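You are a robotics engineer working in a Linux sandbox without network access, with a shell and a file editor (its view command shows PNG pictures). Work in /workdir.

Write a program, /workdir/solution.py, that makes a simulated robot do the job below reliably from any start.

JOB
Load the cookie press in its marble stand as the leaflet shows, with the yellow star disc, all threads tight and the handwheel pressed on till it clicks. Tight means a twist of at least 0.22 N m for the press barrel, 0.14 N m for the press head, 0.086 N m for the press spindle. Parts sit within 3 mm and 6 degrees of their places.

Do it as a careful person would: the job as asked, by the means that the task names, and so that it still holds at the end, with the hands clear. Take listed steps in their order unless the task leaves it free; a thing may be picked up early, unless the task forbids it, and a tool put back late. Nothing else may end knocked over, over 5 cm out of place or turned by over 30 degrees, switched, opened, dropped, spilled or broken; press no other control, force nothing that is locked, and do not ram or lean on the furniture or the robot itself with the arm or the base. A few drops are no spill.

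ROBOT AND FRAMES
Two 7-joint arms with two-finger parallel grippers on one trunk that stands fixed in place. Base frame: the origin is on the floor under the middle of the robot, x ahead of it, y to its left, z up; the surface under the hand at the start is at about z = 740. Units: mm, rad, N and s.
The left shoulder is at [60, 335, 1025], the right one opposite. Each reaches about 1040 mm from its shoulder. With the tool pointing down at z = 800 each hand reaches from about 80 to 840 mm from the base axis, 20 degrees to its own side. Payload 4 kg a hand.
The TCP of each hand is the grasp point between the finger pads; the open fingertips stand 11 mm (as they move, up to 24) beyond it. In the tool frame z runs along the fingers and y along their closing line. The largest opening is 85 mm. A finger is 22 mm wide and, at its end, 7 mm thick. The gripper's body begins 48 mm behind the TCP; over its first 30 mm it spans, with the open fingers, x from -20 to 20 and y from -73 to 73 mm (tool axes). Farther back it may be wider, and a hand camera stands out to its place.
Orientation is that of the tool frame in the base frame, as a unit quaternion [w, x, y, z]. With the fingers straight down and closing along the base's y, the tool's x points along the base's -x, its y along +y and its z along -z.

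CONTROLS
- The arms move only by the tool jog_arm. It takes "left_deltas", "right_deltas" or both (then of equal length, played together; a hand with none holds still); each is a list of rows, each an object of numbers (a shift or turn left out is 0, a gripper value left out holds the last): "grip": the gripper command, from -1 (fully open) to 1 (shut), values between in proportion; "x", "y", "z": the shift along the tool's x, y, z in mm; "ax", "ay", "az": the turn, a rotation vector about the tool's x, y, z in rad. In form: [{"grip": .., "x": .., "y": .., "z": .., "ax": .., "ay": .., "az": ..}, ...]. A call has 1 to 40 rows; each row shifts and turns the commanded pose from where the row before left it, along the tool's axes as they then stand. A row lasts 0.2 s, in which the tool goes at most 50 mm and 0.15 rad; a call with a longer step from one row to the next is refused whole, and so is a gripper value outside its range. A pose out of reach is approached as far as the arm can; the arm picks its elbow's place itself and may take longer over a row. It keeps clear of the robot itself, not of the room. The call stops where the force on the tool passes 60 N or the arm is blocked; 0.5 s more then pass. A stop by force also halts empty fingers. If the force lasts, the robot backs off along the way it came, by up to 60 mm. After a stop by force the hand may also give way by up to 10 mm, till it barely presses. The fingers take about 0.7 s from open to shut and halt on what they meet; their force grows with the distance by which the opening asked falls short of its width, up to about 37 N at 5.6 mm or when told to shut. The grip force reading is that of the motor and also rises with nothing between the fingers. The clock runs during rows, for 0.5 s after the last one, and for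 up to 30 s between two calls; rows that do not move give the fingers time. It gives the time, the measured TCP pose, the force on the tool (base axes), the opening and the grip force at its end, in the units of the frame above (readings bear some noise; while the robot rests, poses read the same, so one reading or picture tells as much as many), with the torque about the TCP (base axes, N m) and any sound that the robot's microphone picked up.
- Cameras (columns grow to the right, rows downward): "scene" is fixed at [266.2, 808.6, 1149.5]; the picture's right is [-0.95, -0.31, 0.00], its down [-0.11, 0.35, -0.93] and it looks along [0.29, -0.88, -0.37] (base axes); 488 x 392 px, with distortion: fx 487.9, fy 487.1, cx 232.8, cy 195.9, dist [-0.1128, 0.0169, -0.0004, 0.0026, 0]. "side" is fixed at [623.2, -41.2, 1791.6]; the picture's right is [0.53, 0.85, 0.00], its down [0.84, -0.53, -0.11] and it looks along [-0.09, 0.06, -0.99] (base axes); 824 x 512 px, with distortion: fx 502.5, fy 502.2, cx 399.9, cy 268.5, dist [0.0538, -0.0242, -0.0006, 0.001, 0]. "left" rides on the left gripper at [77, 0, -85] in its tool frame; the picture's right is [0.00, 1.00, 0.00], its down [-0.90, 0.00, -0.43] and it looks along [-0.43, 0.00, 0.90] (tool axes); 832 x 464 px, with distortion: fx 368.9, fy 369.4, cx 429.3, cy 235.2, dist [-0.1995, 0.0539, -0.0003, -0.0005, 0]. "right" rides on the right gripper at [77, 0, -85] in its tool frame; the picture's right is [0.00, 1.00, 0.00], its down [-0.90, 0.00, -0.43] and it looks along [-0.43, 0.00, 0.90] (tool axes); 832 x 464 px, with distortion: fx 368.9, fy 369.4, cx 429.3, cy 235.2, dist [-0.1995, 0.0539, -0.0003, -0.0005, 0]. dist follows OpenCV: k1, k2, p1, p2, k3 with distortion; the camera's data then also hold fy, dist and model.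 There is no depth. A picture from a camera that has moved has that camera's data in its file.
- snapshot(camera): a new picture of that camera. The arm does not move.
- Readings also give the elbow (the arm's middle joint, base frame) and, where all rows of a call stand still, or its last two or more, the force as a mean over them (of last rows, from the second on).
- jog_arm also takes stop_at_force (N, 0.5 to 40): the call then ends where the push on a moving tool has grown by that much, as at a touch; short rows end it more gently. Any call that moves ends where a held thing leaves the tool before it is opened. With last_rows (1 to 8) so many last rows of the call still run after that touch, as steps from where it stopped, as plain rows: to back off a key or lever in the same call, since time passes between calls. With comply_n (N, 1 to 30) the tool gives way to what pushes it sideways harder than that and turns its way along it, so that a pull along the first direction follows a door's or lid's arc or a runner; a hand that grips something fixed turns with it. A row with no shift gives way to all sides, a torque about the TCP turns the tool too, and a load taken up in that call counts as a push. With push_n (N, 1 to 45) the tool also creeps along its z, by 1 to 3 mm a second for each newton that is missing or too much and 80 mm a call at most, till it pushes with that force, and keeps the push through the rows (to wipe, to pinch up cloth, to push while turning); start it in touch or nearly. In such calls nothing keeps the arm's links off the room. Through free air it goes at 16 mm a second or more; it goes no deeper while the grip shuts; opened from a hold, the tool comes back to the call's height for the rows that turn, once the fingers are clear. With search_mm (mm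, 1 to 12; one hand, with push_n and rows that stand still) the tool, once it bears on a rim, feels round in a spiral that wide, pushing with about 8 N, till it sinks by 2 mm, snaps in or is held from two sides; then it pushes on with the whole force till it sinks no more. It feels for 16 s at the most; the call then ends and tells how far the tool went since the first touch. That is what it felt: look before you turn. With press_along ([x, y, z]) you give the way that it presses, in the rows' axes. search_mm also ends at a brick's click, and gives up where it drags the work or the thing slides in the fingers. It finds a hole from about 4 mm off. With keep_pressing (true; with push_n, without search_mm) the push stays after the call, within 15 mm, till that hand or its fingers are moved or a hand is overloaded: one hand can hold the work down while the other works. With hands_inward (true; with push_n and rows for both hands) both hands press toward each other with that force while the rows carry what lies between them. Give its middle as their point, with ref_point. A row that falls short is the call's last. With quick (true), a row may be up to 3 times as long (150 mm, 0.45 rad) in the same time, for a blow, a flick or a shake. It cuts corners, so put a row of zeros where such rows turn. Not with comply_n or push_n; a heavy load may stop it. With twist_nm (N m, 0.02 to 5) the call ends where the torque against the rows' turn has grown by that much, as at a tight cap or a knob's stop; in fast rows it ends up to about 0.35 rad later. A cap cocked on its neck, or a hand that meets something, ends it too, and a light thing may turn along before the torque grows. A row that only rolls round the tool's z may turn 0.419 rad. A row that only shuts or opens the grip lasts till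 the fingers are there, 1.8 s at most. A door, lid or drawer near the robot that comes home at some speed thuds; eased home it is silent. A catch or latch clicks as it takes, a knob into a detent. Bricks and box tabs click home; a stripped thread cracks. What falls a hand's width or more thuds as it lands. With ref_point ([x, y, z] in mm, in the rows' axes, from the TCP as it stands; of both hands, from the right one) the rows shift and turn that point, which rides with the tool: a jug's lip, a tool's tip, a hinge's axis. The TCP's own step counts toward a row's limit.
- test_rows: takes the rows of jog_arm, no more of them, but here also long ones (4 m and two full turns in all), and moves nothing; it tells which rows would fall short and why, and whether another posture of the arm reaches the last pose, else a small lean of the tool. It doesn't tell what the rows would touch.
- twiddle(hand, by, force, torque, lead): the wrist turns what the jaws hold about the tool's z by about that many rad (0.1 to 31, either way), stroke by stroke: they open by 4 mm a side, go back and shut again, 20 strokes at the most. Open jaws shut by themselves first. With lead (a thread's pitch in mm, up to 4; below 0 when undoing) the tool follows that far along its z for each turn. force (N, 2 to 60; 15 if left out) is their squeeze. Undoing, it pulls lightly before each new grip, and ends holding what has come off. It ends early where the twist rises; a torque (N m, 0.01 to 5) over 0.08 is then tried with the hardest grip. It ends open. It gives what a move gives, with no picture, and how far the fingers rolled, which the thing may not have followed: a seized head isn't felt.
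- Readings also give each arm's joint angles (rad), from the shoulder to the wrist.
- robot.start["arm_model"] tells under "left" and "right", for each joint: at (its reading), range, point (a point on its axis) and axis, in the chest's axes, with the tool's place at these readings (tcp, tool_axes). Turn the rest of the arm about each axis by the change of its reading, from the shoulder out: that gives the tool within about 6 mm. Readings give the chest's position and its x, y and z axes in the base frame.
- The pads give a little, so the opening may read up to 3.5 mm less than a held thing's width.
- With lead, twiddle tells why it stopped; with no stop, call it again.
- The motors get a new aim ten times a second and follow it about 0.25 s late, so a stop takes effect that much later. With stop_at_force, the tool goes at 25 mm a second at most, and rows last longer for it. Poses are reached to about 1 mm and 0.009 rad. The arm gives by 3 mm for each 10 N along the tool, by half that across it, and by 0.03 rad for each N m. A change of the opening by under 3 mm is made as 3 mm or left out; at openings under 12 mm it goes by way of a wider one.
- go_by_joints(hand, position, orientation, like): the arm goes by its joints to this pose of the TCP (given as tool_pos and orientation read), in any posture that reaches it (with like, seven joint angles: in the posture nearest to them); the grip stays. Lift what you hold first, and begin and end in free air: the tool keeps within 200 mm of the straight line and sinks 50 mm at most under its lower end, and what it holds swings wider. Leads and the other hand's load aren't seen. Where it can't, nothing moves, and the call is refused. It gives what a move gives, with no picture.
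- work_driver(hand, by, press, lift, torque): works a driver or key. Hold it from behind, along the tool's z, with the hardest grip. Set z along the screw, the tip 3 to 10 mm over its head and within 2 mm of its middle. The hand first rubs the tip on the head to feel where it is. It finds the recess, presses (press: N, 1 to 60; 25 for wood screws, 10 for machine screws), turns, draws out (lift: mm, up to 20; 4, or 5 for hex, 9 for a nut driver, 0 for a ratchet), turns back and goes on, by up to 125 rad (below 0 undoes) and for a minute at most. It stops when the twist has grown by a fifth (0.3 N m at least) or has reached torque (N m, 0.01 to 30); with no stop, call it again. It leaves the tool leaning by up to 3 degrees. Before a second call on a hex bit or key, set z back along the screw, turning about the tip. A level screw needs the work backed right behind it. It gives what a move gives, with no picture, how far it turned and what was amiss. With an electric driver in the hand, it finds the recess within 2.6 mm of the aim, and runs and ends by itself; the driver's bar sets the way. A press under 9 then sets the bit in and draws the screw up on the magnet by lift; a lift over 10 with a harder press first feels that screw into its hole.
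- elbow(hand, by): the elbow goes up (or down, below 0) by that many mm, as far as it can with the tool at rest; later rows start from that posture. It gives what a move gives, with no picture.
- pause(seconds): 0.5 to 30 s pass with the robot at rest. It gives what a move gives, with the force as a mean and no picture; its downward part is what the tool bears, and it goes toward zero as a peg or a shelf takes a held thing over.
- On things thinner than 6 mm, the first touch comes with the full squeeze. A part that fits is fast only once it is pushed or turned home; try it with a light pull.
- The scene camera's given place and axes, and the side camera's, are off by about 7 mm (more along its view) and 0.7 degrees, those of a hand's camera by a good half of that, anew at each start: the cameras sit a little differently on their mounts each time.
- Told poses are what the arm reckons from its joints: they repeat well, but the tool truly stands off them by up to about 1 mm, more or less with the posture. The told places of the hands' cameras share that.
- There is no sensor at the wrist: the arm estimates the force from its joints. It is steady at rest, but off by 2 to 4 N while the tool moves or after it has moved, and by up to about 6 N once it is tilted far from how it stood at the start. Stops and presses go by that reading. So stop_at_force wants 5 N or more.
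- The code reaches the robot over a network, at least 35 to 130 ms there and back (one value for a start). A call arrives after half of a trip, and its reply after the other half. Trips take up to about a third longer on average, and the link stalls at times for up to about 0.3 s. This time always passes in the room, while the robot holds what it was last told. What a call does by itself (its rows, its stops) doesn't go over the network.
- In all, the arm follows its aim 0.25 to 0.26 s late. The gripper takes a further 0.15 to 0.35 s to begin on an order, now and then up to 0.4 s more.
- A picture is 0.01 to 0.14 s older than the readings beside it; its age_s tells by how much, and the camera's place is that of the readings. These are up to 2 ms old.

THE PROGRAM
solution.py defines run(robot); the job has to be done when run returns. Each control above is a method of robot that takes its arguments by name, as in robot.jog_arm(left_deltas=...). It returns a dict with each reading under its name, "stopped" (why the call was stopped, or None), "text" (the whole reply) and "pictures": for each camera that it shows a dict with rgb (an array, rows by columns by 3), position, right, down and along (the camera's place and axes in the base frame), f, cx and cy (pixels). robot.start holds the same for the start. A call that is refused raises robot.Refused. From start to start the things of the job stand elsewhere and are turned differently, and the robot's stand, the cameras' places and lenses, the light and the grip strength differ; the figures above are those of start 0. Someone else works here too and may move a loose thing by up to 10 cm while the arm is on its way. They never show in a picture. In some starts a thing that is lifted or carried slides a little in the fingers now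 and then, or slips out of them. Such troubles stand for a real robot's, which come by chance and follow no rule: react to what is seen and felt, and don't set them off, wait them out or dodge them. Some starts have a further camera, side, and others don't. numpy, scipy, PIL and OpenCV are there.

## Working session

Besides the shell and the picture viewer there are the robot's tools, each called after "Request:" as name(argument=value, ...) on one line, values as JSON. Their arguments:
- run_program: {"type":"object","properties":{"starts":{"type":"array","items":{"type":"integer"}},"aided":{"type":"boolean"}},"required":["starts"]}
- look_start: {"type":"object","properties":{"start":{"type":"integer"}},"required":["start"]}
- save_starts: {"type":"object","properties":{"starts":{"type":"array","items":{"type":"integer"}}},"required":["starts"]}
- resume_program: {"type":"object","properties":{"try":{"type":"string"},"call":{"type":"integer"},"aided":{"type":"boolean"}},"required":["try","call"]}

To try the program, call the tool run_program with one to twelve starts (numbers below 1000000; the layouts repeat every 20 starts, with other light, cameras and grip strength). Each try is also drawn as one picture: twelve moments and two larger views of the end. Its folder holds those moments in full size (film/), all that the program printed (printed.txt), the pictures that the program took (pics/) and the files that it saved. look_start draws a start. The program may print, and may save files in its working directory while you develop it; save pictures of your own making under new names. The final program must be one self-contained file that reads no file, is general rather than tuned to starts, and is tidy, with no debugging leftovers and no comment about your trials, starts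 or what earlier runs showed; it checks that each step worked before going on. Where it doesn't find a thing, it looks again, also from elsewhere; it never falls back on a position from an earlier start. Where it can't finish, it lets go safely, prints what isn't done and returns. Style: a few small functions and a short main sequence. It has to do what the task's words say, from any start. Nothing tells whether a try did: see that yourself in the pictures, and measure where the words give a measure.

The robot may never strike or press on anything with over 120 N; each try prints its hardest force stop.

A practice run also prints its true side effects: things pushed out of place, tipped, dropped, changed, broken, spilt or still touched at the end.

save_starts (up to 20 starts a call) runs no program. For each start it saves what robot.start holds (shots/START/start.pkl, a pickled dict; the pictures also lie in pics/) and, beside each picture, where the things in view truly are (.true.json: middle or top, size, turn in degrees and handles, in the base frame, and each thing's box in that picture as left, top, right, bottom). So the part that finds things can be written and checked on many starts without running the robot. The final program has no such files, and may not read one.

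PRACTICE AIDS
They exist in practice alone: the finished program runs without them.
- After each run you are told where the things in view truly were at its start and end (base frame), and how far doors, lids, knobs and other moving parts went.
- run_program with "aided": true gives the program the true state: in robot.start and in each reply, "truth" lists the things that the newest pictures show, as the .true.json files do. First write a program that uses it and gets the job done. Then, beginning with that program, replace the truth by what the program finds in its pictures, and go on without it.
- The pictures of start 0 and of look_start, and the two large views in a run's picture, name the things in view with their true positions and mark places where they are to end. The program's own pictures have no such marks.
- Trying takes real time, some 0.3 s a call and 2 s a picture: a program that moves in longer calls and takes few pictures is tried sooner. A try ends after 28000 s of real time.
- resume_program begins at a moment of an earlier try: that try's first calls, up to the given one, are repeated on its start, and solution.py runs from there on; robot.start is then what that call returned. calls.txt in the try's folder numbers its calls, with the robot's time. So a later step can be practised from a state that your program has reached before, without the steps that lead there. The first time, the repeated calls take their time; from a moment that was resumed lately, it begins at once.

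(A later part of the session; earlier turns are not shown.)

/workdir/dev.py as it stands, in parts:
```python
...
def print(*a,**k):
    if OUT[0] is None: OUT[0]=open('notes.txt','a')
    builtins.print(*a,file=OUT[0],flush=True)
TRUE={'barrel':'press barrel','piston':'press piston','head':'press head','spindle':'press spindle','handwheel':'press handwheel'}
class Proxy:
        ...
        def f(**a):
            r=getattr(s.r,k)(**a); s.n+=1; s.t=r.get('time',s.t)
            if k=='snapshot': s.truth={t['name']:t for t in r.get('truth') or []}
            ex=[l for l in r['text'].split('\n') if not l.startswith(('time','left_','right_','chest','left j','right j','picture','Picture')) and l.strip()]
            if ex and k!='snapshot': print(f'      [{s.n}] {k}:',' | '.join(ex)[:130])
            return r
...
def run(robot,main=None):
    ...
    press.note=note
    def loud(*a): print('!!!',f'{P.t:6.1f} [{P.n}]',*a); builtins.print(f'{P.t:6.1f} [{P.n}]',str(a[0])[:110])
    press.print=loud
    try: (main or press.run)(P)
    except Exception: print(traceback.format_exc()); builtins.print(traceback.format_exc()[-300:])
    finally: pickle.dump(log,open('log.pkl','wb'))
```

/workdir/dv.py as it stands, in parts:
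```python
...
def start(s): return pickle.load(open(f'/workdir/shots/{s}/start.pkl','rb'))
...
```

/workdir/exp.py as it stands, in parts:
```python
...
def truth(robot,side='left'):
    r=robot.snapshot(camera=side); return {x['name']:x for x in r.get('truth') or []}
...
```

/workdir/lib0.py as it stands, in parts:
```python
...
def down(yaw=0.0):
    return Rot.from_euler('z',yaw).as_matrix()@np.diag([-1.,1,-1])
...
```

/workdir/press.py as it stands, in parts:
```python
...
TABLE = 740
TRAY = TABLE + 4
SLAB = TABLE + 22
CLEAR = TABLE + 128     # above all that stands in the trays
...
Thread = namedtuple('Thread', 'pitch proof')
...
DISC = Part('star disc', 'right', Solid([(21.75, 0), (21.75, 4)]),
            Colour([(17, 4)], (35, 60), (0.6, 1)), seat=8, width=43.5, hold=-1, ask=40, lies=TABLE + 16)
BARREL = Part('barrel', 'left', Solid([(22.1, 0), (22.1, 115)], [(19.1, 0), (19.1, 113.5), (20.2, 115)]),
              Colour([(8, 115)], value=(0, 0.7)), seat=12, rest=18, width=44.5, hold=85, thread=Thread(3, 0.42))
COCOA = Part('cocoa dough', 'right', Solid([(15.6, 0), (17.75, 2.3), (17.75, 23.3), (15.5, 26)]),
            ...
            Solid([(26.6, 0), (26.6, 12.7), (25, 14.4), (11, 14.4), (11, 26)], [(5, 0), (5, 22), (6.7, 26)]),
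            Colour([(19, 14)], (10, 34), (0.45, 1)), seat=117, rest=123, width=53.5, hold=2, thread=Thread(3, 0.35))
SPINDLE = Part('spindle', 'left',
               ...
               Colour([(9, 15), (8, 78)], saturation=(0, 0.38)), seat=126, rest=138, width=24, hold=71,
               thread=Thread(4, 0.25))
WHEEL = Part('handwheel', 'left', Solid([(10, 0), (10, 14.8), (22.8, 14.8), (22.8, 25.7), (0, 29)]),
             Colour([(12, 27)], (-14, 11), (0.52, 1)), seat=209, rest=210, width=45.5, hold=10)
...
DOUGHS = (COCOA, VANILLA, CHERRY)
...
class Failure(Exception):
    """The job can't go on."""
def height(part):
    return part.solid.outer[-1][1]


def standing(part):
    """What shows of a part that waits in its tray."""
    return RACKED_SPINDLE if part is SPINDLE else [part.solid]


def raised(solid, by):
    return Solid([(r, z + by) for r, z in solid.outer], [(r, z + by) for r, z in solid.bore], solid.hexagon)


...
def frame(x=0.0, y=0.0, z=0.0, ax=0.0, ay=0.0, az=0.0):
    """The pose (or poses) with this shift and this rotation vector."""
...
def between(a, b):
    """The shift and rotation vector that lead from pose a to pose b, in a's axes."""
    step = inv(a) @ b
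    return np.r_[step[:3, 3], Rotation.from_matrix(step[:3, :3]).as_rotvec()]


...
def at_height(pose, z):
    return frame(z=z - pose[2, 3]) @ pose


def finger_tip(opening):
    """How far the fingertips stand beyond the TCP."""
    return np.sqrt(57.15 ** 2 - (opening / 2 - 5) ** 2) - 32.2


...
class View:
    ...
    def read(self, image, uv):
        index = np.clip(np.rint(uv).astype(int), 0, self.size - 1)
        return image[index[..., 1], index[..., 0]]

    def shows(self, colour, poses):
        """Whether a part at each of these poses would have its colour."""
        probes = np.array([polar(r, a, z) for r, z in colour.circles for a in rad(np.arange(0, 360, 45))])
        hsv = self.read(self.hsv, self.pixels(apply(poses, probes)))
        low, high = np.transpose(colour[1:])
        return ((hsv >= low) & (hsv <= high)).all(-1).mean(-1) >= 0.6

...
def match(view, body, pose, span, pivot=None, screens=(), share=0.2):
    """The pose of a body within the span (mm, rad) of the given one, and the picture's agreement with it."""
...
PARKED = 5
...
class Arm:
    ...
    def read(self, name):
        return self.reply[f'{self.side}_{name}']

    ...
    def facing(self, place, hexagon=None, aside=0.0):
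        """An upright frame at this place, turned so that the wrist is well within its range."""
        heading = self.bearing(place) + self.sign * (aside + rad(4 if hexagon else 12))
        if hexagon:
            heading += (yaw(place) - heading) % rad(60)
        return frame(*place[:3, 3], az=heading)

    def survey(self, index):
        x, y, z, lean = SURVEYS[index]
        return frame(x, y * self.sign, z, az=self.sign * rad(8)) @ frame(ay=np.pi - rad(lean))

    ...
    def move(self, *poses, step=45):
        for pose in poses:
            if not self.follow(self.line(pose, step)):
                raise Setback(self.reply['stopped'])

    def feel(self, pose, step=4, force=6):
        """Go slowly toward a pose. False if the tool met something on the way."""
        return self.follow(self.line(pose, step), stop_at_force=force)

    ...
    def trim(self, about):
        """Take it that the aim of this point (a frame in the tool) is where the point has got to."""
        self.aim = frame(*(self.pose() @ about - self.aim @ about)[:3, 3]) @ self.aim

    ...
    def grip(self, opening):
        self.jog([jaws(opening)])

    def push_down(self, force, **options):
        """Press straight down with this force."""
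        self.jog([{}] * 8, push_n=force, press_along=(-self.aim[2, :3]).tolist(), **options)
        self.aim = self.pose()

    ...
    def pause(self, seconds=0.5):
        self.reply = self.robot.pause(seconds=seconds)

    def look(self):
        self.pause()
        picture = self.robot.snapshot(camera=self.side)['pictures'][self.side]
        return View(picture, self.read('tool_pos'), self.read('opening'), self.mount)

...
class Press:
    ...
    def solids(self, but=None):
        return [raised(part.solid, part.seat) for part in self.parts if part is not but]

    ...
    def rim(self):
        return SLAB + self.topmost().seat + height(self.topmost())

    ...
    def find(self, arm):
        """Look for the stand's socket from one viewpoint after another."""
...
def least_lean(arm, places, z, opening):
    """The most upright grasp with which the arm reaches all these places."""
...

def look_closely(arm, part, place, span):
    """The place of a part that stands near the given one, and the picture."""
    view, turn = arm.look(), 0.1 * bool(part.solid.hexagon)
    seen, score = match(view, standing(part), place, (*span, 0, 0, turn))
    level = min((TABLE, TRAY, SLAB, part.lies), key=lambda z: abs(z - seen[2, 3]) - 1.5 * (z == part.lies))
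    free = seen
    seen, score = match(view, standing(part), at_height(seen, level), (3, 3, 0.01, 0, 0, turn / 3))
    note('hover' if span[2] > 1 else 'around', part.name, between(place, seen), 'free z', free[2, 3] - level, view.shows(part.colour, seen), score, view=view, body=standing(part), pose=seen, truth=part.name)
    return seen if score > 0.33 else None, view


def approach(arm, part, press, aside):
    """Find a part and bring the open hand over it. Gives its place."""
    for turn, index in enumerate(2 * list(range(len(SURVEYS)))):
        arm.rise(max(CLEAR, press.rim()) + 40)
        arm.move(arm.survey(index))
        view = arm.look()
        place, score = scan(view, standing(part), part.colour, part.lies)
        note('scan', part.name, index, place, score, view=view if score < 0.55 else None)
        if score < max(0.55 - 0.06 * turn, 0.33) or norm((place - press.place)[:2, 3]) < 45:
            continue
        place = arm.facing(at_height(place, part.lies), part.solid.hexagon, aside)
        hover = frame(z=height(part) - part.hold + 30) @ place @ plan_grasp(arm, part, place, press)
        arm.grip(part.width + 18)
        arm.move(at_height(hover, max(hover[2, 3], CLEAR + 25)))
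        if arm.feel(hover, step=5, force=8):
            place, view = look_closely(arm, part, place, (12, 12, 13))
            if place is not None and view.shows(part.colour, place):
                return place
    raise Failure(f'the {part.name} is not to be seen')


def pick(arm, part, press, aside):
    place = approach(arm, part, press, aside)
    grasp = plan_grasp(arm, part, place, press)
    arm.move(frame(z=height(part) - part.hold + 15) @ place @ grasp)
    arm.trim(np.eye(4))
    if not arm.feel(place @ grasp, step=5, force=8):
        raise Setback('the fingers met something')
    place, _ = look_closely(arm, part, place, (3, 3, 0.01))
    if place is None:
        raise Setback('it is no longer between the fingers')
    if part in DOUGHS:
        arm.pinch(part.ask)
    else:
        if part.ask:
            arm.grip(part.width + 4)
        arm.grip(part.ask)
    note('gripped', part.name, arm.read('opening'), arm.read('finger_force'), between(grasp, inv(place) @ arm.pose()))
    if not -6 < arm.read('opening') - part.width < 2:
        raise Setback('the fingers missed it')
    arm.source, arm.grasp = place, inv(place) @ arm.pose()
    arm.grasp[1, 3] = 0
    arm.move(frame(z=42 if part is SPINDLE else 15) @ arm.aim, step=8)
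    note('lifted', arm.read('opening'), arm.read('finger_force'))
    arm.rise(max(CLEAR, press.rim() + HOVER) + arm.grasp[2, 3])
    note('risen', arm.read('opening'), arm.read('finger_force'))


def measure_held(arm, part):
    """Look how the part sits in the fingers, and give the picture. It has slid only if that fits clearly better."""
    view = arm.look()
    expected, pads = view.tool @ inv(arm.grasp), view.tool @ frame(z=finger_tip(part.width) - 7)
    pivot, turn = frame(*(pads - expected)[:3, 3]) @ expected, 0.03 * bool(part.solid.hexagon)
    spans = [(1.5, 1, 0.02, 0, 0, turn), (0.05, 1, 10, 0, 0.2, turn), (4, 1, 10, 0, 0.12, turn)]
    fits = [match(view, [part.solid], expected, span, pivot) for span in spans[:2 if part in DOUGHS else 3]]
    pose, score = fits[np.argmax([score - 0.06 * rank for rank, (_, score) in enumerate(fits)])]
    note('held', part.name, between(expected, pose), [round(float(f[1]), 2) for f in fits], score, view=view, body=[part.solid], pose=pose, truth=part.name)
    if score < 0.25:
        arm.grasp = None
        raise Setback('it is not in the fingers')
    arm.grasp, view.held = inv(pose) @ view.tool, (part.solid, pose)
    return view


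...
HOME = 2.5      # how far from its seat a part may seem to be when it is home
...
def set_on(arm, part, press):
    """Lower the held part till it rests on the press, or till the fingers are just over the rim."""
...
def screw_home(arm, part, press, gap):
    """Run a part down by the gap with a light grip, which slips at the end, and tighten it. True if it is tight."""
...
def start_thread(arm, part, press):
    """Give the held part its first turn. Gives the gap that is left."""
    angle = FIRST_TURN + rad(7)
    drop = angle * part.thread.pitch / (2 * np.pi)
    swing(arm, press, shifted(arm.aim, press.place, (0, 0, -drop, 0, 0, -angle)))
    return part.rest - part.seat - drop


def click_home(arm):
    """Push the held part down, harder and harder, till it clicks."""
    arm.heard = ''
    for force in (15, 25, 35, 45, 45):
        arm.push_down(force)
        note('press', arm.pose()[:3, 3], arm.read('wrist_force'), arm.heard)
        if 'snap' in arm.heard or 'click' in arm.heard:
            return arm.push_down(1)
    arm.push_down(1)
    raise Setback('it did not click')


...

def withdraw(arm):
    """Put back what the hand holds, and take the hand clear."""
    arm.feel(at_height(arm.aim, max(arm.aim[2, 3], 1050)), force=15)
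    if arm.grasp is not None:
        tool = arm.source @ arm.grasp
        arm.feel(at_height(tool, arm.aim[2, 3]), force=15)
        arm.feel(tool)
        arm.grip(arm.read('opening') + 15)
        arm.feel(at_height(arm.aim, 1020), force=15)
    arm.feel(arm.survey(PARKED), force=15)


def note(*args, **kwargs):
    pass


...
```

```bash
cd /workdir; grep -v jog_arm runs/019*/notes.txt | cut -c1-150; grep -v jog_arm runs/020*/notes.txt | cut -c1-150
```

```text
 152.7 [10] thr 0.10 False -30.18 -0.03 gap 5.45 [779.0, 894.0] -137.00 -88.00
 160.2 [16] thr 0.15 True -3.90 -0.09 gap 5.42 [779.0, 894.0] -140.00 -88.00
 174.1 [22] thr 0.20 False -30.06 -0.07 gap 5.17 [779.0, 894.0] -170.00 -88.00
 185.6 [28] thr 0.25 False -29.93 0.07 gap 4.92 [779.0, 894.0] 160.00 -88.00
 197.3 [34] thr 0.30 False -29.93 -0.07 gap 4.67 [779.0, 894.0] 130.00 -88.00
 205.0 [40] thr 0.10 True -4.47 -0.12 gap 4.63 [779.0, 894.0] 126.00 -88.00
 215.9 [46] thr 0.15 False -29.81 0.03 gap 4.38 [778.0, 893.0] 96.00 -88.00
 227.6 [52] thr 0.20 False -29.70 0.01 gap 4.13 [778.0, 893.0] 66.00 -88.00
 239.1 [58] thr 0.25 False -29.93 0.01 gap 3.88 [778.0, 893.0] 36.00 -88.00
 250.4 [64] thr 0.30 False -29.93 -0.08 gap 3.63 [778.0, 893.0] 6.00 -88.00
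 257.8 [70] thr 0.10 True -4.12 -0.05 gap 3.60 [778.0, 893.0] 2.00 -87.00
 270.0 [76] thr 0.15 False -29.70 -0.04 gap 3.35 [777.0, 892.0] -28.00 -88.00
 281.9 [82] thr 0.20 False -30.18 -0.01 gap 3.10 [777.0, 892.0] -58.00 -88.00
 293.9 [88] thr 0.25 False -30.18 -0.05 gap 2.85 [777.0, 892.0] -88.00 -88.00
 307.2 [94] thr 0.30 False -29.70 -0.14 gap 2.60 [777.0, 892.0] -118.00 -88.00
 319.9 [100] thr 0.10 False -29.82 0.02 gap 2.35 [776.0, 891.0] -148.00 -88.00
 333.4 [106] thr 0.15 False -29.93 -0.10 gap 2.10 [776.0, 891.0] -177.00 -88.00
 345.3 [112] thr 0.20 False -30.16 -0.01 gap 1.85 [776.0, 891.0] 153.00 -88.00
 359.2 [118] thr 0.25 False -29.93 -0.15 gap 1.60 [776.0, 891.0] 123.00 -88.00
 370.8 [124] thr 0.30 False -30.04 0.01 gap 1.35 [775.0, 890.0] 93.00 -88.00
 379.1 [130] thr 0.10 True -6.76 -0.05 gap 1.30 [775.0, 890.0] 87.00 -88.00
 387.5 [136] thr 0.15 True -12.73 -0.11 gap 1.19 [775.0, 890.0] 74.00 -88.00
 399.3 [142] thr 0.20 False -29.81 -0.03 gap 0.94 [775.0, 890.0] 44.00 -88.00
 412.7 [148] thr 0.25 False -29.93 -0.09 gap 0.69 [775.0, 890.0] 14.00 -88.00
 424.1 [154] thr 0.30 False -29.70 -0.02 gap 0.45 [774.0, 889.0] -17.00 -86.00
 430.7 [160] thr 0.10 True -2.52 -0.07 gap 0.42 [774.0, 889.0] -19.00 -86.00
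 438.1 [166] thr 0.15 True -6.65 -0.18 gap 0.37 [774.0, 889.0] -26.00 -88.00
 449.0 [172] thr 0.20 False -29.70 -0.08 gap 0.12 [774.0, 889.0] -55.00 -88.00
 461.0 [178] thr 0.25 True -24.65 -0.08 gap 0 [774.0, 889.0] -80.00 -87.00
 467.9 [184] thr 0.30 True -2.98 -0.06 gap 0 [774.0, 889.0] -81.00 -88.00
 138.8 [10] thr 0.10 True -1.62 -0.09 gap 5.69 [780.0, 895.0] -121.00 -108.00
 145.7 [16] thr 0.15 True -4.48 -0.23 gap 5.65 [780.0, 895.0] -126.00 -108.00
 159.0 [22] thr 0.20 False -29.73 -0.06 gap 5.40 [779.0, 894.0] -156.00 -109.00
 170.3 [28] thr 0.25 False -29.99 0.00 gap 5.15 [779.0, 894.0] 174.00 -109.00
 184.1 [34] thr 0.30 True -22.48 -0.30 gap 4.96 [779.0, 894.0] 152.00 -109.00
 195.4 [40] thr 0.10 False -29.71 0.08 gap 4.72 [779.0, 894.0] 122.00 -109.00
 204.6 [46] thr 0.15 True -14.05 -0.11 gap 4.60 [779.0, 894.0] 108.00 -109.00
 217.5 [52] thr 0.20 False -29.81 -0.06 gap 4.35 [778.0, 893.0] 79.00 -109.00
 228.6 [58] thr 0.25 True -19.57 -0.10 gap 4.19 [778.0, 893.0] 59.00 -109.00
 240.3 [64] thr 0.30 False -30.03 -0.14 gap 3.94 [778.0, 893.0] 30.00 -109.00
 247.8 [70] thr 0.10 True -6.13 -0.04 gap 3.89 [778.0, 893.0] 23.00 -108.00
 254.4 [76] thr 0.15 True -4.48 -0.09 gap 3.85 [778.0, 893.0] 19.00 -108.00
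 266.4 [82] thr 0.20 False -29.90 -0.07 gap 3.60 [778.0, 893.0] -11.00 -109.00
 277.8 [88] thr 0.25 False -29.57 0.03 gap 3.35 [777.0, 892.0] -40.00 -109.00
 292.9 [94] thr 0.30 False -29.79 -0.18 gap 3.11 [777.0, 892.0] -70.00 -109.00
 302.3 [100] thr 0.10 True -14.94 -0.02 gap 2.98 [777.0, 892.0] -85.00 -109.00
 311.6 [106] thr 0.15 True -19.95 -0.03 gap 2.81 [777.0, 892.0] -105.00 -108.00
 322.4 [112] thr 0.20 True -23.46 -0.09 gap 2.62 [777.0, 892.0] -129.00 -108.00
 331.4 [118] thr 0.25 True -11.69 -0.10 gap 2.52 [777.0, 892.0] -140.00 -109.00
 342.5 [124] thr 0.30 False -29.92 -0.02 gap 2.27 [776.0, 891.0] -170.00 -109.00
 349.6 [130] thr 0.10 True -2.45 -0.14 gap 2.25 [776.0, 891.0] -172.00 -108.00
 361.3 [136] thr 0.15 False -30.08 -0.05 gap 2.00 [776.0, 891.0] 158.00 -109.00
 373.2 [142] thr 0.20 False -30.04 0.07 gap 1.75 [776.0, 891.0] 128.00 -109.00
 385.3 [148] thr 0.25 False -29.87 -0.11 gap 1.50 [776.0, 891.0] 98.00 -109.00
 397.3 [154] thr 0.30 False -30.20 0.02 gap 1.25 [775.0, 890.0] 68.00 -109.00
 405.6 [160] thr 0.10 True -7.85 -0.15 gap 1.19 [775.0, 890.0] 60.00 -108.00
 417.4 [166] thr 0.15 False -29.90 0.04 gap 0.94 [775.0, 890.0] 31.00 -109.00
 430.9 [172] thr 0.20 False -30.04 -0.01 gap 0.69 [775.0, 890.0] 1.00 -109.00
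 440.3 [178] thr 0.25 True -10.10 -0.09 gap 0.60 [775.0, 890.0] -9.00 -109.00
 447.9 [184] thr 0.30 True -6.12 -0.14 gap 0.55 [775.0, 890.0] -15.00 -109.00
```

```bash
cd /workdir; python3 - <<'EOF'
s=open('press.py').read()
def rep(a,b):
    global s
    assert s.count(a)==1,(s.count(a),a)
    s=s.replace(a,b)
def repfun(name,nxt,b):
    global s
    i=s.index('def '+name+'('); j=s.index('def '+nxt+'(')
    s=s[:i]+b+'\n\n'+s[j:]
rep("Thread(3, 0.42)","Thread(3, 0.38)"); rep("Thread(3, 0.35)","Thread(3, 0.3)"); rep("Thread(4, 0.25)","Thread(4, 0.22)")
rep("def shows(self, colour, poses):","def shows(self, colour, poses, share=0.6):"); rep(".mean(-1) >= 0.6",".mean(-1) >= share")
repfun('look_closely','approach','''def look_closely(arm, part, place, span, levels):
    """The place of a part that stands on one of these levels near the given place (or None), and the picture."""
    view, turn = arm.look(), 0.1 * bool(part.solid.hexagon)
    fits = [match(view, standing(part), at_height(place, z), (span, span, 0.01, 0, 0, turn)) for z in levels]
    seen, score = max(fits, key=lambda fit: fit[1] + 0.06 * (fit is fits[0]))
    note('hover' if span > 5 else 'around', part.name, between(place, seen), [round(float(f[1]), 2) for f in fits], view.shows(part.colour, seen), score, view=view, body=standing(part), pose=seen, truth=part.name)
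    return seen if score > 0.3 else None, view
''')
rep("look_closely(arm, part, place, (12, 12, 13))","look_closely(arm, part, place, 14, (part.lies, *{TABLE, TRAY, SLAB} - {part.lies}))")
rep("look_closely(arm, part, place, (3, 3, 0.01))","look_closely(arm, part, place, 3, [place[2, 3]])")
rep("note('scan', part.name, index, place, score, view=view if score < 0.55 else None)","note('scan', part.name, index, place, score, view=view if score < 0.5 else None, truth=score < 0.5 and part.name)")
repfun('click_home','withdraw','''def click_home(arm, part, press):
    """Take hold of the part on the press and push it down, harder and harder. True if it clicked."""
    seat = arm.facing(frame(z=part.rest) @ press.place)
    tool = seat @ least_lean(arm, [frame(z=40) @ seat], part.hold, part.width)
    arm.grip(part.width + 9)
    arm.move(tool, step=5)
    arm.trim(np.eye(4))
    arm.move(tool, step=5)
    arm.grip(0)
    for force in (15, 25, 35, 45, 45):
        arm.push_down(force)
        note('press', arm.pose()[:3, 3], arm.read('wrist_force'), arm.heard)
        if 'snap' in arm.heard:
            break
    arm.push_down(1)
    arm.grip(part.width + 9)
    return 'snap' in arm.heard


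def tamp(arm, part, press):
    """Nudge a part that has stuck on its way down with the shut fingers."""
    top = arm.facing(at_height(press.place, max(SLAB + part.seat + height(part), press.rim() - 10)))
    tool = top @ least_lean(arm, [frame(z=50) @ top], 1, 0)
    arm.move(frame(z=50) @ tool)
    arm.grip(0)
    arm.feel(tool, step=2, force=5)
    arm.move(frame(z=50) @ tool, step=10)
    arm.grip(part.width + 9)


def drive_home(arm, part, press, gap):
    """Finish a part that stands this gap over its seat. False if it isn't tight, or didn't click."""
    if part.thread:
        return screw_home(arm, part, press, max(gap, 0))
    if part is WHEEL:
        return click_home(arm, part, press)
    if gap > HOME:
        tamp(arm, part, press)
    return True


def inspect(arm, part, press):
    """Back off and look at the part in the press. Gives how far it stands over its seat, or None if it isn't seen."""
    top = max(press.rim(), SLAB + part.seat + height(part))
    over = arm.facing(at_height(press.place, top))
    arm.move(frame(z=max(top + 12 - (arm.aim @ frame(z=finger_tip(part.width)))[2, 3], 0)) @ arm.aim, step=10)
    arm.move(over @ least_lean(arm, [over], 40, part.width))
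    view, seat = arm.look(), frame(z=part.seat) @ press.place
    if part is DISC:
        note('inspect', part.name, view.shows(part.colour, seat, 0.3), 0, view=view, truth=part.name)
        return 0.0 if view.shows(part.colour, seat, 0.3) else None
    middle, span = frame(z=6) @ seat, (2.5, 2.5, 10, 0.02, 0.02, 0.06 * bool(part.solid.hexagon))
    if part in DOUGHS:
        middle, span = at_height(seat, top - 10), (0.1, 1, 12, 0, 0, 0)
    screens = [raised(solid, SLAB - middle[2, 3]) for solid in press.solids()]
    pose, score = match(view, [part.solid], middle, span, frame(z=height(part)) @ middle, screens)
    note('inspect', part.name, between(seat, pose), view.shows(part.colour, pose), score, view=view, body=[part.solid], pose=pose, screens=screens, truth=part.name)
    if part in DOUGHS:
        return (pose - seat)[2, 3] if score > 0.5 and view.shows(part.colour, pose) else 0.0
    return (pose - seat)[2, 3] if score > 0.45 else None


def bring(arm, part, press, helper, aside):
    """Fetch a part, set it on the press and let go of it. Gives the gap that is left to screw down."""
    if press.place is None:
        press.find(helper)
        helper.move(helper.survey(PARKED))
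    if arm.grasp is None:
        pick(arm, part, press, aside)
    arm.heard = ''
    set_on(arm, part, press)
    gap = start_thread(arm, part, press) if part.thread else 0.0
    arm.grip(part.width + 9)
    arm.grasp = None
    return gap


def recover(arm, part, press):
    """Get clear after a setback. Gives the gap of the part if it has got into the press all the same."""
    if arm.grasp is not None and 'left the tool' not in (arm.reply['stopped'] or ''):
        arm.feel(frame(z=20) @ arm.aim, force=15)
        return None
    arm.grasp = None
    arm.grip(part.width + 18)
    arm.feel(at_height(arm.aim, max(arm.aim[2, 3], CLEAR + 40, press.rim() + height(part) + 40)), force=15)
    return None if press.place is None or part in DOUGHS else inspect(arm, part, press)


def fit(arm, part, press, helper):
    """Get one part home, trying again after a setback."""
    gap = None
    for aside in rad([0, 0, 45, 90, 0, 0, 45, 90, 0, 0]):
        try:
            if gap is None:
                gap = bring(arm, part, press, helper, aside)
            fast = drive_home(arm, part, press, gap)
            gap = inspect(arm, part, press)
            if fast and gap is not None and abs(gap) < HOME:
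                return press.parts.append(part)
            print(f'{part.name}: not home yet')
        except Setback as setback:
            print(f'{part.name}: {setback}')
            gap = recover(arm, part, press)
    raise Failure(f'the {part.name} could not be fitted')
''')
rep('''    if score < 0.25:
        arm.grasp = None''','''    if score < 0.25:
        arm.grasp = None''')
open('press.py','w').write(s)
d=open('dev.py').read()
d=d.replace("""    def loud(*a): print('!!!',f'{P.t:6.1f} [{P.n}]',*a); builtins.print(f'{P.t:6.1f} [{P.n}]',str(a[0])[:110])""",
"""    def loud(*a):
        print('!!!',f'{P.t:6.1f} [{P.n}]',*a); name=str(a[0]).split(':')[0]; name=TRUE.get(name,name); t=None
        if robot.start.get('truth'):
            P.pause(seconds=1.5); P.snapshot(camera='scene'); t=P.truth.get(name); t=t and (t['centre'],'tilt',t['tilt']); print('!!!   lies',t)
        builtins.print(f'{P.t:6.1f} [{P.n}]',str(a[0])[:90],t)""")
open('dev.py','w').write(d)
EOF
cat > solution.py <<'EOF'
import sys; sys.path.insert(0,'/workdir')
import dev
def run(robot): dev.run(robot)
EOF
python3 -c "import dev"
```

```text
(no output)
```

Request:
run_program(starts=[0,4,9,1,2,3], aided=true)

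```text
start 0: the program ran to its end; ended at 690 s after 431 calls; force stops 0; side effects: none; picture: runs/021_start0/film.png
truly, at the start (base frame, mm): marble stand middle [572.0, -15.0, 756.0], turned 98.0 degrees; nose ring middle [522.0, 188.0, 756.0], turned -77.0 degrees; star disc middle [508.0, -283.0, 758.0], turned -81.0 degrees; cocoa dough middle [632.0, -264.0, 757.0], turned -81.0 degrees; vanilla dough middle [644.0, -343.0, 757.0], turned -81.0 degrees; cherry dough middle [619.0, -185.0, 757.0], turned -81.0 degrees; press piston middle [595.0, 205.0, 762.0], turned -77.0 degrees; press barrel middle [668.0, 222.0, 801.0], turned -77.0 degrees; press head middle [558.0, 274.0, 757.0], turned -77.0 degrees; press spindle middle [637.0, 354.0, 791.0], turned -77.0 degrees; press handwheel middle [484.0, 328.0, 758.0], turned -77.0 degrees; press tray middle [579.0, 274.0, 762.0], turned -77.0 degrees; flower disc middle [496.0, -204.0, 758.0], turned -81.0 degrees; diamond disc middle [521.0, -362.0, 758.0], turned -81.0 degrees; dough tray middle [582.0, -271.0, 748.0], turned -81.0 degrees
truly, at the end (base frame, mm): marble stand middle [572.0, -15.0, 756.0], turned 98.0 degrees; nose ring middle [572.0, -15.0, 774.0], turned -84.0 degrees; star disc middle [573.0, -14.0, 772.0], turned -57.0 degrees; cocoa dough middle [571.0, -13.0, 787.0], turned -64.0 degrees; vanilla dough middle [572.0, -14.0, 813.0], turned -49.0 degrees; cherry dough middle [572.0, -13.0, 839.0], turned -53.0 degrees; press piston middle [572.0, -14.0, 870.0], turned -98.0 degrees; press barrel middle [572.0, -15.0, 831.0], turned -87.0 degrees; press head middle [572.0, -15.0, 892.0], turned -80.0 degrees; press spindle middle [572.0, -15.0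, 935.0], turned -120.0 degrees; press handwheel middle [572.0, -15.0, 986.0], turned -110.0 degrees; diamond disc middle [521.0, -362.0, 758.0], turned -81.0 degrees; dough tray middle [582.0, -271.0, 748.0], turned -81.0 degrees; press tray middle [579.0, 274.0, 762.0], turned -77.0 degrees; flower disc middle [496.0, -204.0, 758.0], turned -81.0 degrees

start 4: the program ran to its end; ended at 817 s after 533 calls; force stops 0; side effects: none; picture: runs/021_start4/film.png
truly, at the start (base frame, mm): marble stand middle [507.0, -9.0, 756.0], turned 103.0 degrees; nose ring middle [506.0, 169.0, 756.0], turned -92.0 degrees; star disc middle [518.0, -305.0, 758.0], turned -80.0 degrees; cocoa dough middle [641.0, -283.0, 757.0], turned -80.0 degrees; vanilla dough middle [655.0, -362.0, 757.0], turned -80.0 degrees; cherry dough middle [627.0, -204.0, 757.0], turned -80.0 degrees; press piston middle [581.0, 167.0, 762.0], turned -92.0 degrees; press barrel middle [655.0, 164.0, 801.0], turned -92.0 degrees; press head middle [563.0, 242.0, 757.0], turned -92.0 degrees; press spindle middle [660.0, 299.0, 791.0], turned -92.0 degrees; press handwheel middle [506.0, 314.0, 758.0], turned -92.0 degrees; press tray middle [583.0, 236.0, 762.0], turned -92.0 degrees; flower disc middle [504.0, -226.0, 758.0], turned -80.0 degrees; dough tray middle [592.0, -292.0, 748.0], turned -80.0 degrees; diamond disc middle [532.0, -384.0, 758.0], turned -80.0 degrees
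truly, at the end (base frame, mm): marble stand middle [507.0, -9.0, 756.0], turned 103.0 degrees; nose ring middle [507.0, -9.0, 774.0], turned -79.0 degrees; star disc middle [507.0, -9.0, 772.0], turned -55.0 degrees; cocoa dough middle [507.0, -10.0, 787.0], turned -58.0 degrees; vanilla dough middle [507.0, -8.0, 813.0], turned -40.0 degrees; cherry dough middle [506.0, -8.0, 839.0], turned -50.0 degrees; press piston middle [507.0, -9.0, 870.0], turned -111.0 degrees; press barrel middle [507.0, -9.0, 831.0], turned -96.0 degrees; press head middle [507.0, -9.0, 892.0], turned -96.0 degrees; press spindle middle [507.0, -9.0, 935.0], turned -134.0 degrees; press handwheel middle [507.0, -9.0, 986.0], turned -128.0 degrees; diamond disc middle [532.0, -384.0, 758.0], turned -80.0 degrees; flower disc middle [504.0, -226.0, 758.0], turned -80.0 degrees; dough tray middle [592.0, -292.0, 748.0], turned -80.0 degrees; press tray middle [583.0, 236.0, 762.0], turned -92.0 degrees
 249.0 [168] barrel: not home yet ([507.0, -9.0, 831.0], 'tilt', 0)
 350.7 [242] cocoa dough: not home yet ([508.0, -10.0, 787.0], 'tilt', 0)
 366.6 [253] cocoa dough: not home yet ([508.0, -10.0, 787.0], 'tilt', 0)
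 382.6 [264] cocoa dough: not home yet ([508.0, -10.0, 787.0], 'tilt', 0)

start 9: the program ran to its end; ended at 1092 s after 730 calls; force stops 0; side effects: none; picture: runs/021_start9/film.png
truly, at the start (base frame, mm): marble stand middle [597.0, -56.0, 756.0], turned -13.0 degrees; nose ring middle [527.0, 157.0, 756.0], turned -83.0 degrees; star disc middle [477.0, -328.0, 758.0], turned -83.0 degrees; cocoa dough middle [601.0, -312.0, 757.0], turned -83.0 degrees; vanilla dough middle [611.0, -392.0, 757.0], turned -83.0 degrees; cherry dough middle [591.0, -233.0, 757.0], turned -83.0 degrees; press piston middle [601.0, 166.0, 762.0], turned -83.0 degrees; press barrel middle [676.0, 175.0, 801.0], turned -83.0 degrees; press head middle [572.0, 238.0, 757.0], turned -83.0 degrees; press spindle middle [659.0, 309.0, 791.0], turned -83.0 degrees; press handwheel middle [504.0, 300.0, 758.0], turned -83.0 degrees; flower disc middle [467.0, -248.0, 758.0], turned -83.0 degrees; dough tray middle [551.0, -319.0, 748.0], turned -83.0 degrees; press tray middle [592.0, 235.0, 762.0], turned -83.0 degrees; diamond disc middle [487.0, -407.0, 758.0], turned -83.0 degrees
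truly, at the end (base frame, mm): marble stand middle [597.0, -56.0, 756.0], turned -13.0 degrees; nose ring middle [597.0, -56.0, 774.0], turned -76.0 degrees; star disc middle [598.0, -57.0, 772.0], turned -60.0 degrees; cocoa dough middle [598.0, -55.0, 787.0], turned -72.0 degrees; vanilla dough middle [597.0, -57.0, 813.0], turned -48.0 degrees; cherry dough middle [598.0, -57.0, 839.0], turned -60.0 degrees; press piston middle [597.0, -57.0, 870.0], turned -101.0 degrees; press barrel middle [597.0, -56.0, 831.0], turned -91.0 degrees; press head middle [597.0, -56.0, 892.0], turned -90.0 degrees; press spindle middle [597.0, -56.0, 935.0], turned -126.0 degrees; press handwheel middle [504.0, 300.0, 758.0], turned -83.0 degrees; diamond disc middle [487.0, -407.0, 758.0], turned -83.0 degrees; dough tray middle [551.0, -319.0, 748.0], turned -83.0 degrees; flower disc middle [467.0, -248.0, 758.0], turned -83.0 degrees; press tray middle [592.0, 235.0, 762.0], turned -83.0 degrees
  36.5 [33] nose ring: it is not in the fingers ([597.0, -57.0, 774.0], 'tilt', 0)
 612.3 [427] spindle: not home yet ([597.0, -56.0, 935.0], 'tilt', 0)
 641.0 [451] spindle: the fingers missed it ([597.0, -56.0, 935.0], 'tilt', 0)
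 696.6 [490] spindle: it is no longer between the fingers ([597.0, -56.0, 935.0], 'tilt', 0)
 743.8 [521] spindle: the fingers missed it ([597.0, -56.0, 935.0], 'tilt', 0)
 792.8 [552] spindle: the fingers missed it ([597.0, -56.0, 935.0], 'tilt', 0)
 840.0 [583] spindle: the fingers missed it ([597.0, -56.0, 935.0], 'tilt', 0)
 887.6 [613] spindle: it is no longer between the fingers ([597.0, -56.0, 935.0], 'tilt', 0)
 948.8 [653] spindle: the fingers missed it ([597.0, -56.0, 935.0], 'tilt', 0)
 999.1 [684] spindle: the fingers missed it ([597.0, -56.0, 935.0], 'tilt', 0)
1044.8 [715] spindle: the fingers missed it ([597.0, -56.0, 935.0], 'tilt', 0)
1063.7 [724] Stopped: the spindle could not be fitted. Not done: spindle, handwheel. None

start 1: the program ran to its end; ended at 869 s after 588 calls; force stops 0; side effects: none; picture: runs/021_start1/film.png
truly, at the start (base frame, mm): marble stand middle [714.0, -53.0, 756.0], turned -78.0 degrees; nose ring middle [626.0, 122.0, 756.0], turned -84.0 degrees; star disc middle [569.0, -313.0, 758.0], turned -88.0 degrees; cocoa dough middle [694.0, -309.0, 757.0], turned -88.0 degrees; vanilla dough middle [696.0, -389.0, 757.0], turned -88.0 degrees; cherry dough middle [691.0, -229.0, 757.0], turned -88.0 degrees; press piston middle [701.0, 129.0, 762.0], turned -84.0 degrees; press barrel middle [775.0, 137.0, 801.0], turned -84.0 degrees; press head middle [674.0, 202.0, 757.0], turned -84.0 degrees; press spindle middle [762.0, 271.0, 791.0], turned -84.0 degrees; press handwheel middle [607.0, 266.0, 758.0], turned -84.0 degrees; flower disc middle [566.0, -233.0, 758.0], turned -88.0 degrees; press tray middle [694.0, 199.0, 762.0], turned -84.0 degrees; dough tray middle [644.0, -310.0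, 748.0], turned -88.0 degrees; diamond disc middle [571.0, -393.0, 758.0], turned -88.0 degrees
truly, at the end (base frame, mm): marble stand middle [714.0, -53.0, 756.0], turned -78.0 degrees; nose ring middle [714.0, -53.0, 774.0], turned -80.0 degrees; star disc middle [714.0, -54.0, 772.0], turned -69.0 degrees; cocoa dough middle [715.0, -52.0, 787.0], turned -62.0 degrees; vanilla dough middle [715.0, -54.0, 813.0], turned -67.0 degrees; cherry dough middle [713.0, -54.0, 839.0], turned -75.0 degrees; press piston middle [713.0, -54.0, 870.0], turned -94.0 degrees; press barrel middle [714.0, -53.0, 831.0], turned -89.0 degrees; press head middle [714.0, -53.0, 892.0], turned -82.0 degrees; press spindle middle [714.0, -53.0, 935.0], turned -131.0 degrees; press handwheel middle [714.0, -53.0, 986.0], turned -105.0 degrees; diamond disc middle [571.0, -393.0, 758.0], turned -88.0 degrees; flower disc middle [566.0, -233.0, 758.0], turned -88.0 degrees; dough tray middle [644.0, -310.0, 748.0], turned -88.0 degrees; press tray middle [694.0, 199.0, 762.0], turned -84.0 degrees

start 2: the program ran to its end; ended at 645 s after 425 calls; force stops 0; side effects: none; picture: runs/021_start2/film.png
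truly, at the start (base frame, mm): marble stand middle [608.0, -20.0, 756.0], turned -2.0 degrees; nose ring middle [515.0, 189.0, 756.0], turned -69.0 degrees; star disc middle [540.0, -284.0, 758.0], turned -90.0 degrees; cocoa dough middle [665.0, -284.0, 757.0], turned -90.0 degrees; vanilla dough middle [665.0, -364.0, 757.0], turned -90.0 degrees; cherry dough middle [665.0, -204.0, 757.0], turned -90.0 degrees; press piston middle [585.0, 215.0, 762.0], turned -69.0 degrees; press barrel middle [655.0, 242.0, 801.0], turned -69.0 degrees; press head middle [540.0, 278.0, 757.0], turned -69.0 degrees; press spindle middle [607.0, 368.0, 791.0], turned -69.0 degrees; press handwheel middle [459.0, 322.0, 758.0], turned -69.0 degrees; flower disc middle [540.0, -204.0, 758.0], turned -90.0 degrees; dough tray middle [615.0, -284.0, 748.0], turned -90.0 degrees; diamond disc middle [540.0, -364.0, 758.0], turned -90.0 degrees; press tray middle [560.0, 281.0, 762.0], turned -69.0 degrees; leaflet middle [869.0, -23.0, 873.0], turned -92.0 degrees
truly, at the end (base frame, mm): marble stand middle [608.0, -20.0, 756.0], turned -2.0 degrees; nose ring middle [608.0, -20.0, 774.0], turned -62.0 degrees; star disc middle [609.0, -21.0, 772.0], turned -60.0 degrees; cocoa dough middle [609.0, -20.0, 787.0], turned -49.0 degrees; vanilla dough middle [608.0, -19.0, 813.0], turned -77.0 degrees; cherry dough middle [608.0, -19.0, 839.0], turned -72.0 degrees; press piston middle [608.0, -20.0, 870.0], turned -96.0 degrees; press barrel middle [608.0, -20.0, 831.0], turned -78.0 degrees; press head middle [608.0, -20.0, 892.0], turned -73.0 degrees; press spindle middle [608.0, -20.0, 935.0], turned -111.0 degrees; press handwheel middle [608.0, -20.0, 986.0], turned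 -98.0 degrees; diamond disc middle [540.0, -364.0, 758.0], turned -90.0 degrees; press tray middle [560.0, 281.0, 762.0], turned -69.0 degrees; dough tray middle [615.0, -284.0, 748.0], turned -90.0 degrees; flower disc middle [540.0, -204.0, 758.0], turned -90.0 degrees

start 3: the program ran to its end; ended at 642 s after 423 calls; force stops 0; side effects: none; picture: runs/021_start3/film.png
truly, at the start (base frame, mm): marble stand middle [598.0, 42.0, 756.0], turned -102.0 degrees; nose ring middle [458.0, 252.0, 756.0], turned -102.0 degrees; star disc middle [453.0, -255.0, 758.0], turned -83.0 degrees; cocoa dough middle [577.0, -239.0, 757.0], turned -83.0 degrees; vanilla dough middle [587.0, -318.0, 757.0], turned -83.0 degrees; cherry dough middle [567.0, -160.0, 757.0], turned -83.0 degrees; press piston middle [531.0, 236.0, 762.0], turned -102.0 degrees; press barrel middle [605.0, 220.0, 801.0], turned -102.0 degrees; press head middle [528.0, 313.0, 757.0], turned -102.0 degrees; press spindle middle [633.0, 352.0, 791.0], turned -102.0 degrees; press handwheel middle [484.0, 394.0, 758.0], turned -102.0 degrees; flower disc middle [443.0, -175.0, 758.0], turned -83.0 degrees; dough tray middle [527.0, -245.0, 748.0], turned -83.0 degrees; press tray middle [546.0, 304.0, 762.0], turned -102.0 degrees; diamond disc middle [463.0, -334.0, 758.0], turned -83.0 degrees
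truly, at the end (base frame, mm): marble stand middle [598.0, 42.0, 756.0], turned -102.0 degrees; nose ring middle [598.0, 42.0, 774.0], turned -164.0 degrees; star disc middle [598.0, 43.0, 772.0], turned -60.0 degrees; cocoa dough middle [599.0, 43.0, 787.0], turned -42.0 degrees; vanilla dough middle [598.0, 42.0, 813.0], turned -46.0 degrees; cherry dough middle [598.0, 43.0, 839.0], turned -67.0 degrees; press piston middle [598.0, 42.0, 870.0], turned -123.0 degrees; press barrel middle [598.0, 42.0, 831.0], turned -106.0 degrees; press head middle [598.0, 42.0, 892.0], turned -107.0 degrees; press spindle middle [598.0, 42.0, 935.0], turned -133.0 degrees; press handwheel middle [598.0, 42.0, 986.0], turned -138.0 degrees; diamond disc middle [463.0, -334.0, 758.0], turned -83.0 degrees; press tray middle [546.0, 304.0, 762.0], turned -102.0 degrees; dough tray middle [527.0, -245.0, 748.0], turned -83.0 degrees; flower disc middle [443.0, -175.0, 758.0], turned -83.0 degrees
```

```bash
cd /workdir; grep -h -E "inspect|!!!" runs/021_start9/notes.txt | cut -c1-150 | head -24; echo; grep -h -E "proof|!!!|inspect" runs/021_start4/notes.txt | cut -c1-150; echo; sed -n 1,26p runs/021_start9/notes.txt | cut -c1-160
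```

```text
!!!   34.3 [31] nose ring: it is not in the fingers
!!!   lies ([597.0, -57.0, 774.0], 'tilt', 0)
  45.8 [39] inspect nose ring [-1.22 0.07 -0.44 | 0.02 -0.10 -0.83] True 0.62
  48.5 [43] inspect nose ring [-1.22 0.07 -0.35 | 0.02 -0.11 -0.92] True 0.63
  85.2 [74] inspect star disc True 0
 185.4 [133] inspect barrel [1.06 -0.97 -0.88 | -0.16 -0.21 0.00] False 0.65
 224.7 [164] inspect cocoa dough [-0.01 -0.02 91.56 | -0.00 0.00 -0.00] False 0.39
 261.9 [195] inspect vanilla dough [-0.00 -0.95 70.96 | -0.00 -0.00 -0.00] False 0.36
 295.9 [226] inspect cherry dough [-0.01 -0.72 43.44 | -0.00 0.00 -0.00] False 0.30
 333.7 [256] inspect piston [-0.55 0.74 0.31 | 0.08 0.23 0.00] False 0.73
 432.1 [312] inspect head [-0.07 -0.31 -0.19 | 0.09 0.05 0.00] True 0.62
 610.1 [425] inspect spindle [-0.37 -0.40 0.23 | -0.19 0.06 0.00] True 0.38
!!!  610.1 [425] spindle: not home yet
!!!   lies ([597.0, -56.0, 935.0], 'tilt', 0)
!!!  639.0 [449] spindle: the fingers missed it
!!!   lies ([597.0, -56.0, 935.0], 'tilt', 0)
 657.6 [458] inspect spindle [-0.62 -0.05 0.51 | 0.00 0.16 0.00] False 0.43
!!!  694.5 [488] spindle: it is no longer between the fingers
!!!   lies ([597.0, -56.0, 935.0], 'tilt', 0)
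 712.9 [497] inspect spindle [-0.76 -0.22 0.38 | -0.07 0.16 0.00] False 0.40
!!!  741.7 [519] spindle: the fingers missed it
!!!   lies ([597.0, -56.0, 935.0], 'tilt', 0)
 761.9 [528] inspect spindle [-0.74 -0.28 0.33 | 0.03 0.17 0.00] False 0.44
!!!  790.8 [550] spindle: the fingers missed it

  47.2 [41] inspect nose ring [0.50 -0.28 -0.49 | -0.09 0.16 -0.25] True 0.73
  83.7 [72] inspect star disc True 0
 178.5 [121] proof barrel True False -11.26 0.15 0.09 44.00 25.50 [-2.2, -1.8, 1.3]
 187.0 [126] proof barrel True False -10.80 0.04 0.12 43.60 24.50 [-1.7, -1.7, 1.7]
 195.7 [131] proof barrel True False -12.30 0.12 0.06 44.00 24.60 [-1.4, -0.7, -0.6]
 204.6 [136] proof barrel True False -12.64 0.05 0.08 43.60 25.30 [-4.1, -0.9, 1.1]
 210.5 [141] proof barrel True True -0.69 0.06 0.08 44.40 27.10 [-3.2, -0.7, 0.0]
 218.9 [146] proof barrel True False -13.35 0.08 0.06 44.00 25.00 [-1.9, -1.4, 1.3]
 227.7 [151] proof barrel True False -13.69 0.11 0.09 43.60 24.80 [-2.5, -0.8, 1.8]
 233.6 [156] proof barrel True True -1.15 0.10 0.15 44.40 26.60 [-0.5, -0.7, 0.6]
 242.2 [161] proof barrel True False -13.46 0.05 0.07 43.60 24.60 [-2.2, -0.4, -0.6]
 246.8 [166] inspect barrel [0.35 -0.69 -1.42 | -0.02 -0.22 0.00] False 0.74
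!!!  246.8 [166] barrel: not home yet
!!!   lies ([507.0, -9.0, 831.0], 'tilt', 0)
 268.4 [179] proof barrel True False -14.39 0.12 0.10 44.00 25.00 [-2.0, -0.7, 0.5]
 274.4 [184] proof barrel True True -1.61 0.14 0.16 44.40 27.00 [-1.7, -2.2, 1.9]
 283.6 [189] proof barrel True False -15.77 0.13 0.04 44.00 24.80 [-0.9, -0.8, -1.0]
 293.0 [194] proof barrel True False -15.65 0.09 0.08 44.00 25.40 [-2.2, -3.5, 1.5]
 299.6 [199] proof barrel True True -2.64 0.06 0.08 44.40 27.00 [-1.2, 0.0, 1.1]
 305.0 [204] proof barrel True True -1.49 0.17 0.11 44.40 27.00 [-1.9, -0.7, 1.7]
 309.9 [209] inspect barrel [0.49 -0.55 -1.66 | -0.05 -0.22 0.00] False 0.74
 348.5 [240] inspect cocoa dough [-0.00 -0.12 92.23 | 0.00 0.00 -0.00] True 0.53
!!!  348.5 [240] cocoa dough: not home yet
!!!   lies ([508.0, -10.0, 787.0], 'tilt', 0)
 364.5 [251] inspect cocoa dough [-0.00 0.01 92.18 | 0.00 0.00 -0.00] True 0.53
!!!  364.5 [251] cocoa dough: not home yet
!!!   lies ([508.0, -10.0, 787.0], 'tilt', 0)
 380.4 [262] inspect cocoa dough [-0.00 -0.65 92.48 | 0.00 0.00 -0.00] True 0.55
!!!  380.4 [262] cocoa dough: not home yet
!!!   lies ([508.0, -10.0, 787.0], 'tilt', 0)
 396.6 [273] inspect cocoa dough [-0.00 1.04 94.24 | 0.00 0.00 0.00] True 0.50
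 435.2 [304] inspect vanilla dough [-0.01 0.18 66.62 | 0.00 0.00 0.00] False 0.44
 472.0 [335] inspect cherry dough [-0.00 -0.07 40.48 | -0.00 0.00 -0.00] False 0.45
 509.9 [365] inspect piston [-0.41 0.23 -0.90 | -0.06 -0.11 0.00] True 0.78
 600.8 [411] proof head True True -0.23 -0.02 0.00 54.00 26.40 [-2.6, -0.2, 1.5]
 606.2 [416] proof head True True -0.34 0.02 0.06 54.40 26.80 [-2.5, -0.3, 1.6]
 611.2 [421] inspect head [-0.65 -0.25 -0.95 | 0.12 0.04 -0.00] True 0.74
 728.2 [474] proof spindle True False -10.11 0.05 0.07 24.00 26.70 [-2.6, -1.1, 0.0]
 733.4 [479] proof spindle True True -1.03 -0.02 0.02 23.60 26.60 [-2.5, -0.3, -1.1]
 738.5 [484] proof spindle True True -2.41 -0.02 -0.03 23.60 26.50 [-2.9, 0.1, 0.7]
 743.2 [489] inspect spindle [-0.09 -1.02 0.10 | -0.31 -0.16 0.00] True 0.56
 791.9 [527] inspect handwheel [-0.25 0.66 -0.31 | 0.12 -0.14 -0.00] True 0.74

   3.4 [4] calibrate right [-2.30 1.86 3.25 | 0.39 0.31 0.32] 0.86
   6.6 [8] calibrate left [2.22 1.32 1.25 | -0.11 -0.02 -0.17] 0.81
   9.5 [11] find stand (598.9 -56.7 760.5 yaw 16.7) 0.74
  13.9 [15] scan nose ring 0 (527.9 156.7 742.8 yaw 7.3) 0.73
  22.1 [20] hover nose ring [-0.52 -0.18 -0.00 | 0.00 0.00 0.11] [0.6, 0.25, 0.43] True 0.60
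         TRUE [527.0, 157.0] [744.0, 768.0] yaw -83.0 tilt 0 stand ([597.0, -56.0], -13.0) est [527.4 156.5 744. ]
  25.8 [24] around nose ring [0.23 -0.25 -0.00 | 0.00 0.00 -0.03] [0.56] True 0.56
         TRUE [527.0, 157.0] [744.0, 768.0] yaw -83.0 tilt 0 stand ([597.0, -56.0], -13.0) est [527.7 156.2 744. ]
  27.8 [25] gripped nose ring 52.70 46.60 [-0.69 -0.33 -0.45 | -0.35 0.09 0.03]
  28.7 [26] lifted 52.70 46.20
  30.3 [27] risen 52.70 46.50
  34.3 [31] held nose ring [-2.55 0.95 -11.76 | 0.00 -2.83 -0.75] [-0.02, 0.06, 0.22] 0.22
         TRUE [597.0, -57.0] [762.0, 786.0] yaw -74.0 tilt 0 stand ([597.0, -56.0], -13.0) est [596.  -57.2 792. ]
!!!   34.3 [31] nose ring: it is not in the fingers
!!!   lies ([597.0, -57.0, 774.0], 'tilt', 0)
  45.8 [39] inspect nose ring [-1.22 0.07 -0.44 | 0.02 -0.10 -0.83] True 0.62
         TRUE [597.0, -57.0] [762.0, 786.0] yaw -74.0 tilt 0 stand ([597.0, -56.0], -13.0) est [597.7 -57.  761.6]
  48.5 [43] inspect nose ring [-1.22 0.07 -0.35 | 0.02 -0.11 -0.92] True 0.63
         TRUE [597.0, -57.0] [762.0, 786.0] yaw -74.0 tilt 0 stand ([597.0, -56.0], -13.0) est [597.7 -57.  761.6]
  54.7 [47] scan star disc 0 (477.4 -328.2 755.3 yaw 0.0) 0.86
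  63.5 [52] hover star disc [-0.35 -0.02 -0.00 | 0.00 0.00 0.00] [0.8, 0.4, 0.55, 0.38] True 0.80
         TRUE [477.0, -328.0] [756.0, 760.0] yaw -83.0 tilt 0 stand ([597.0, -56.0], -13.0) est [ 477.  -328.2  756. ]
  67.0 [56] around star disc [-0.22 0.40 -0.00 | -0.00 0.00 0.00] [0.71] True 0.71
         TRUE [477.0, -328.0] [756.0, 760.0] yaw -83.0 tilt 0 stand ([597.0, -56.0], -13.0) est [ 476.9 -327.8  756. ]
  69.8 [58] gripped star disc 42.50 17.40 [-0.56 -0.24 -0.06 | -0.24 -0.09 -0.06]
  70.7 [59] lifted 42.50 17.30
```

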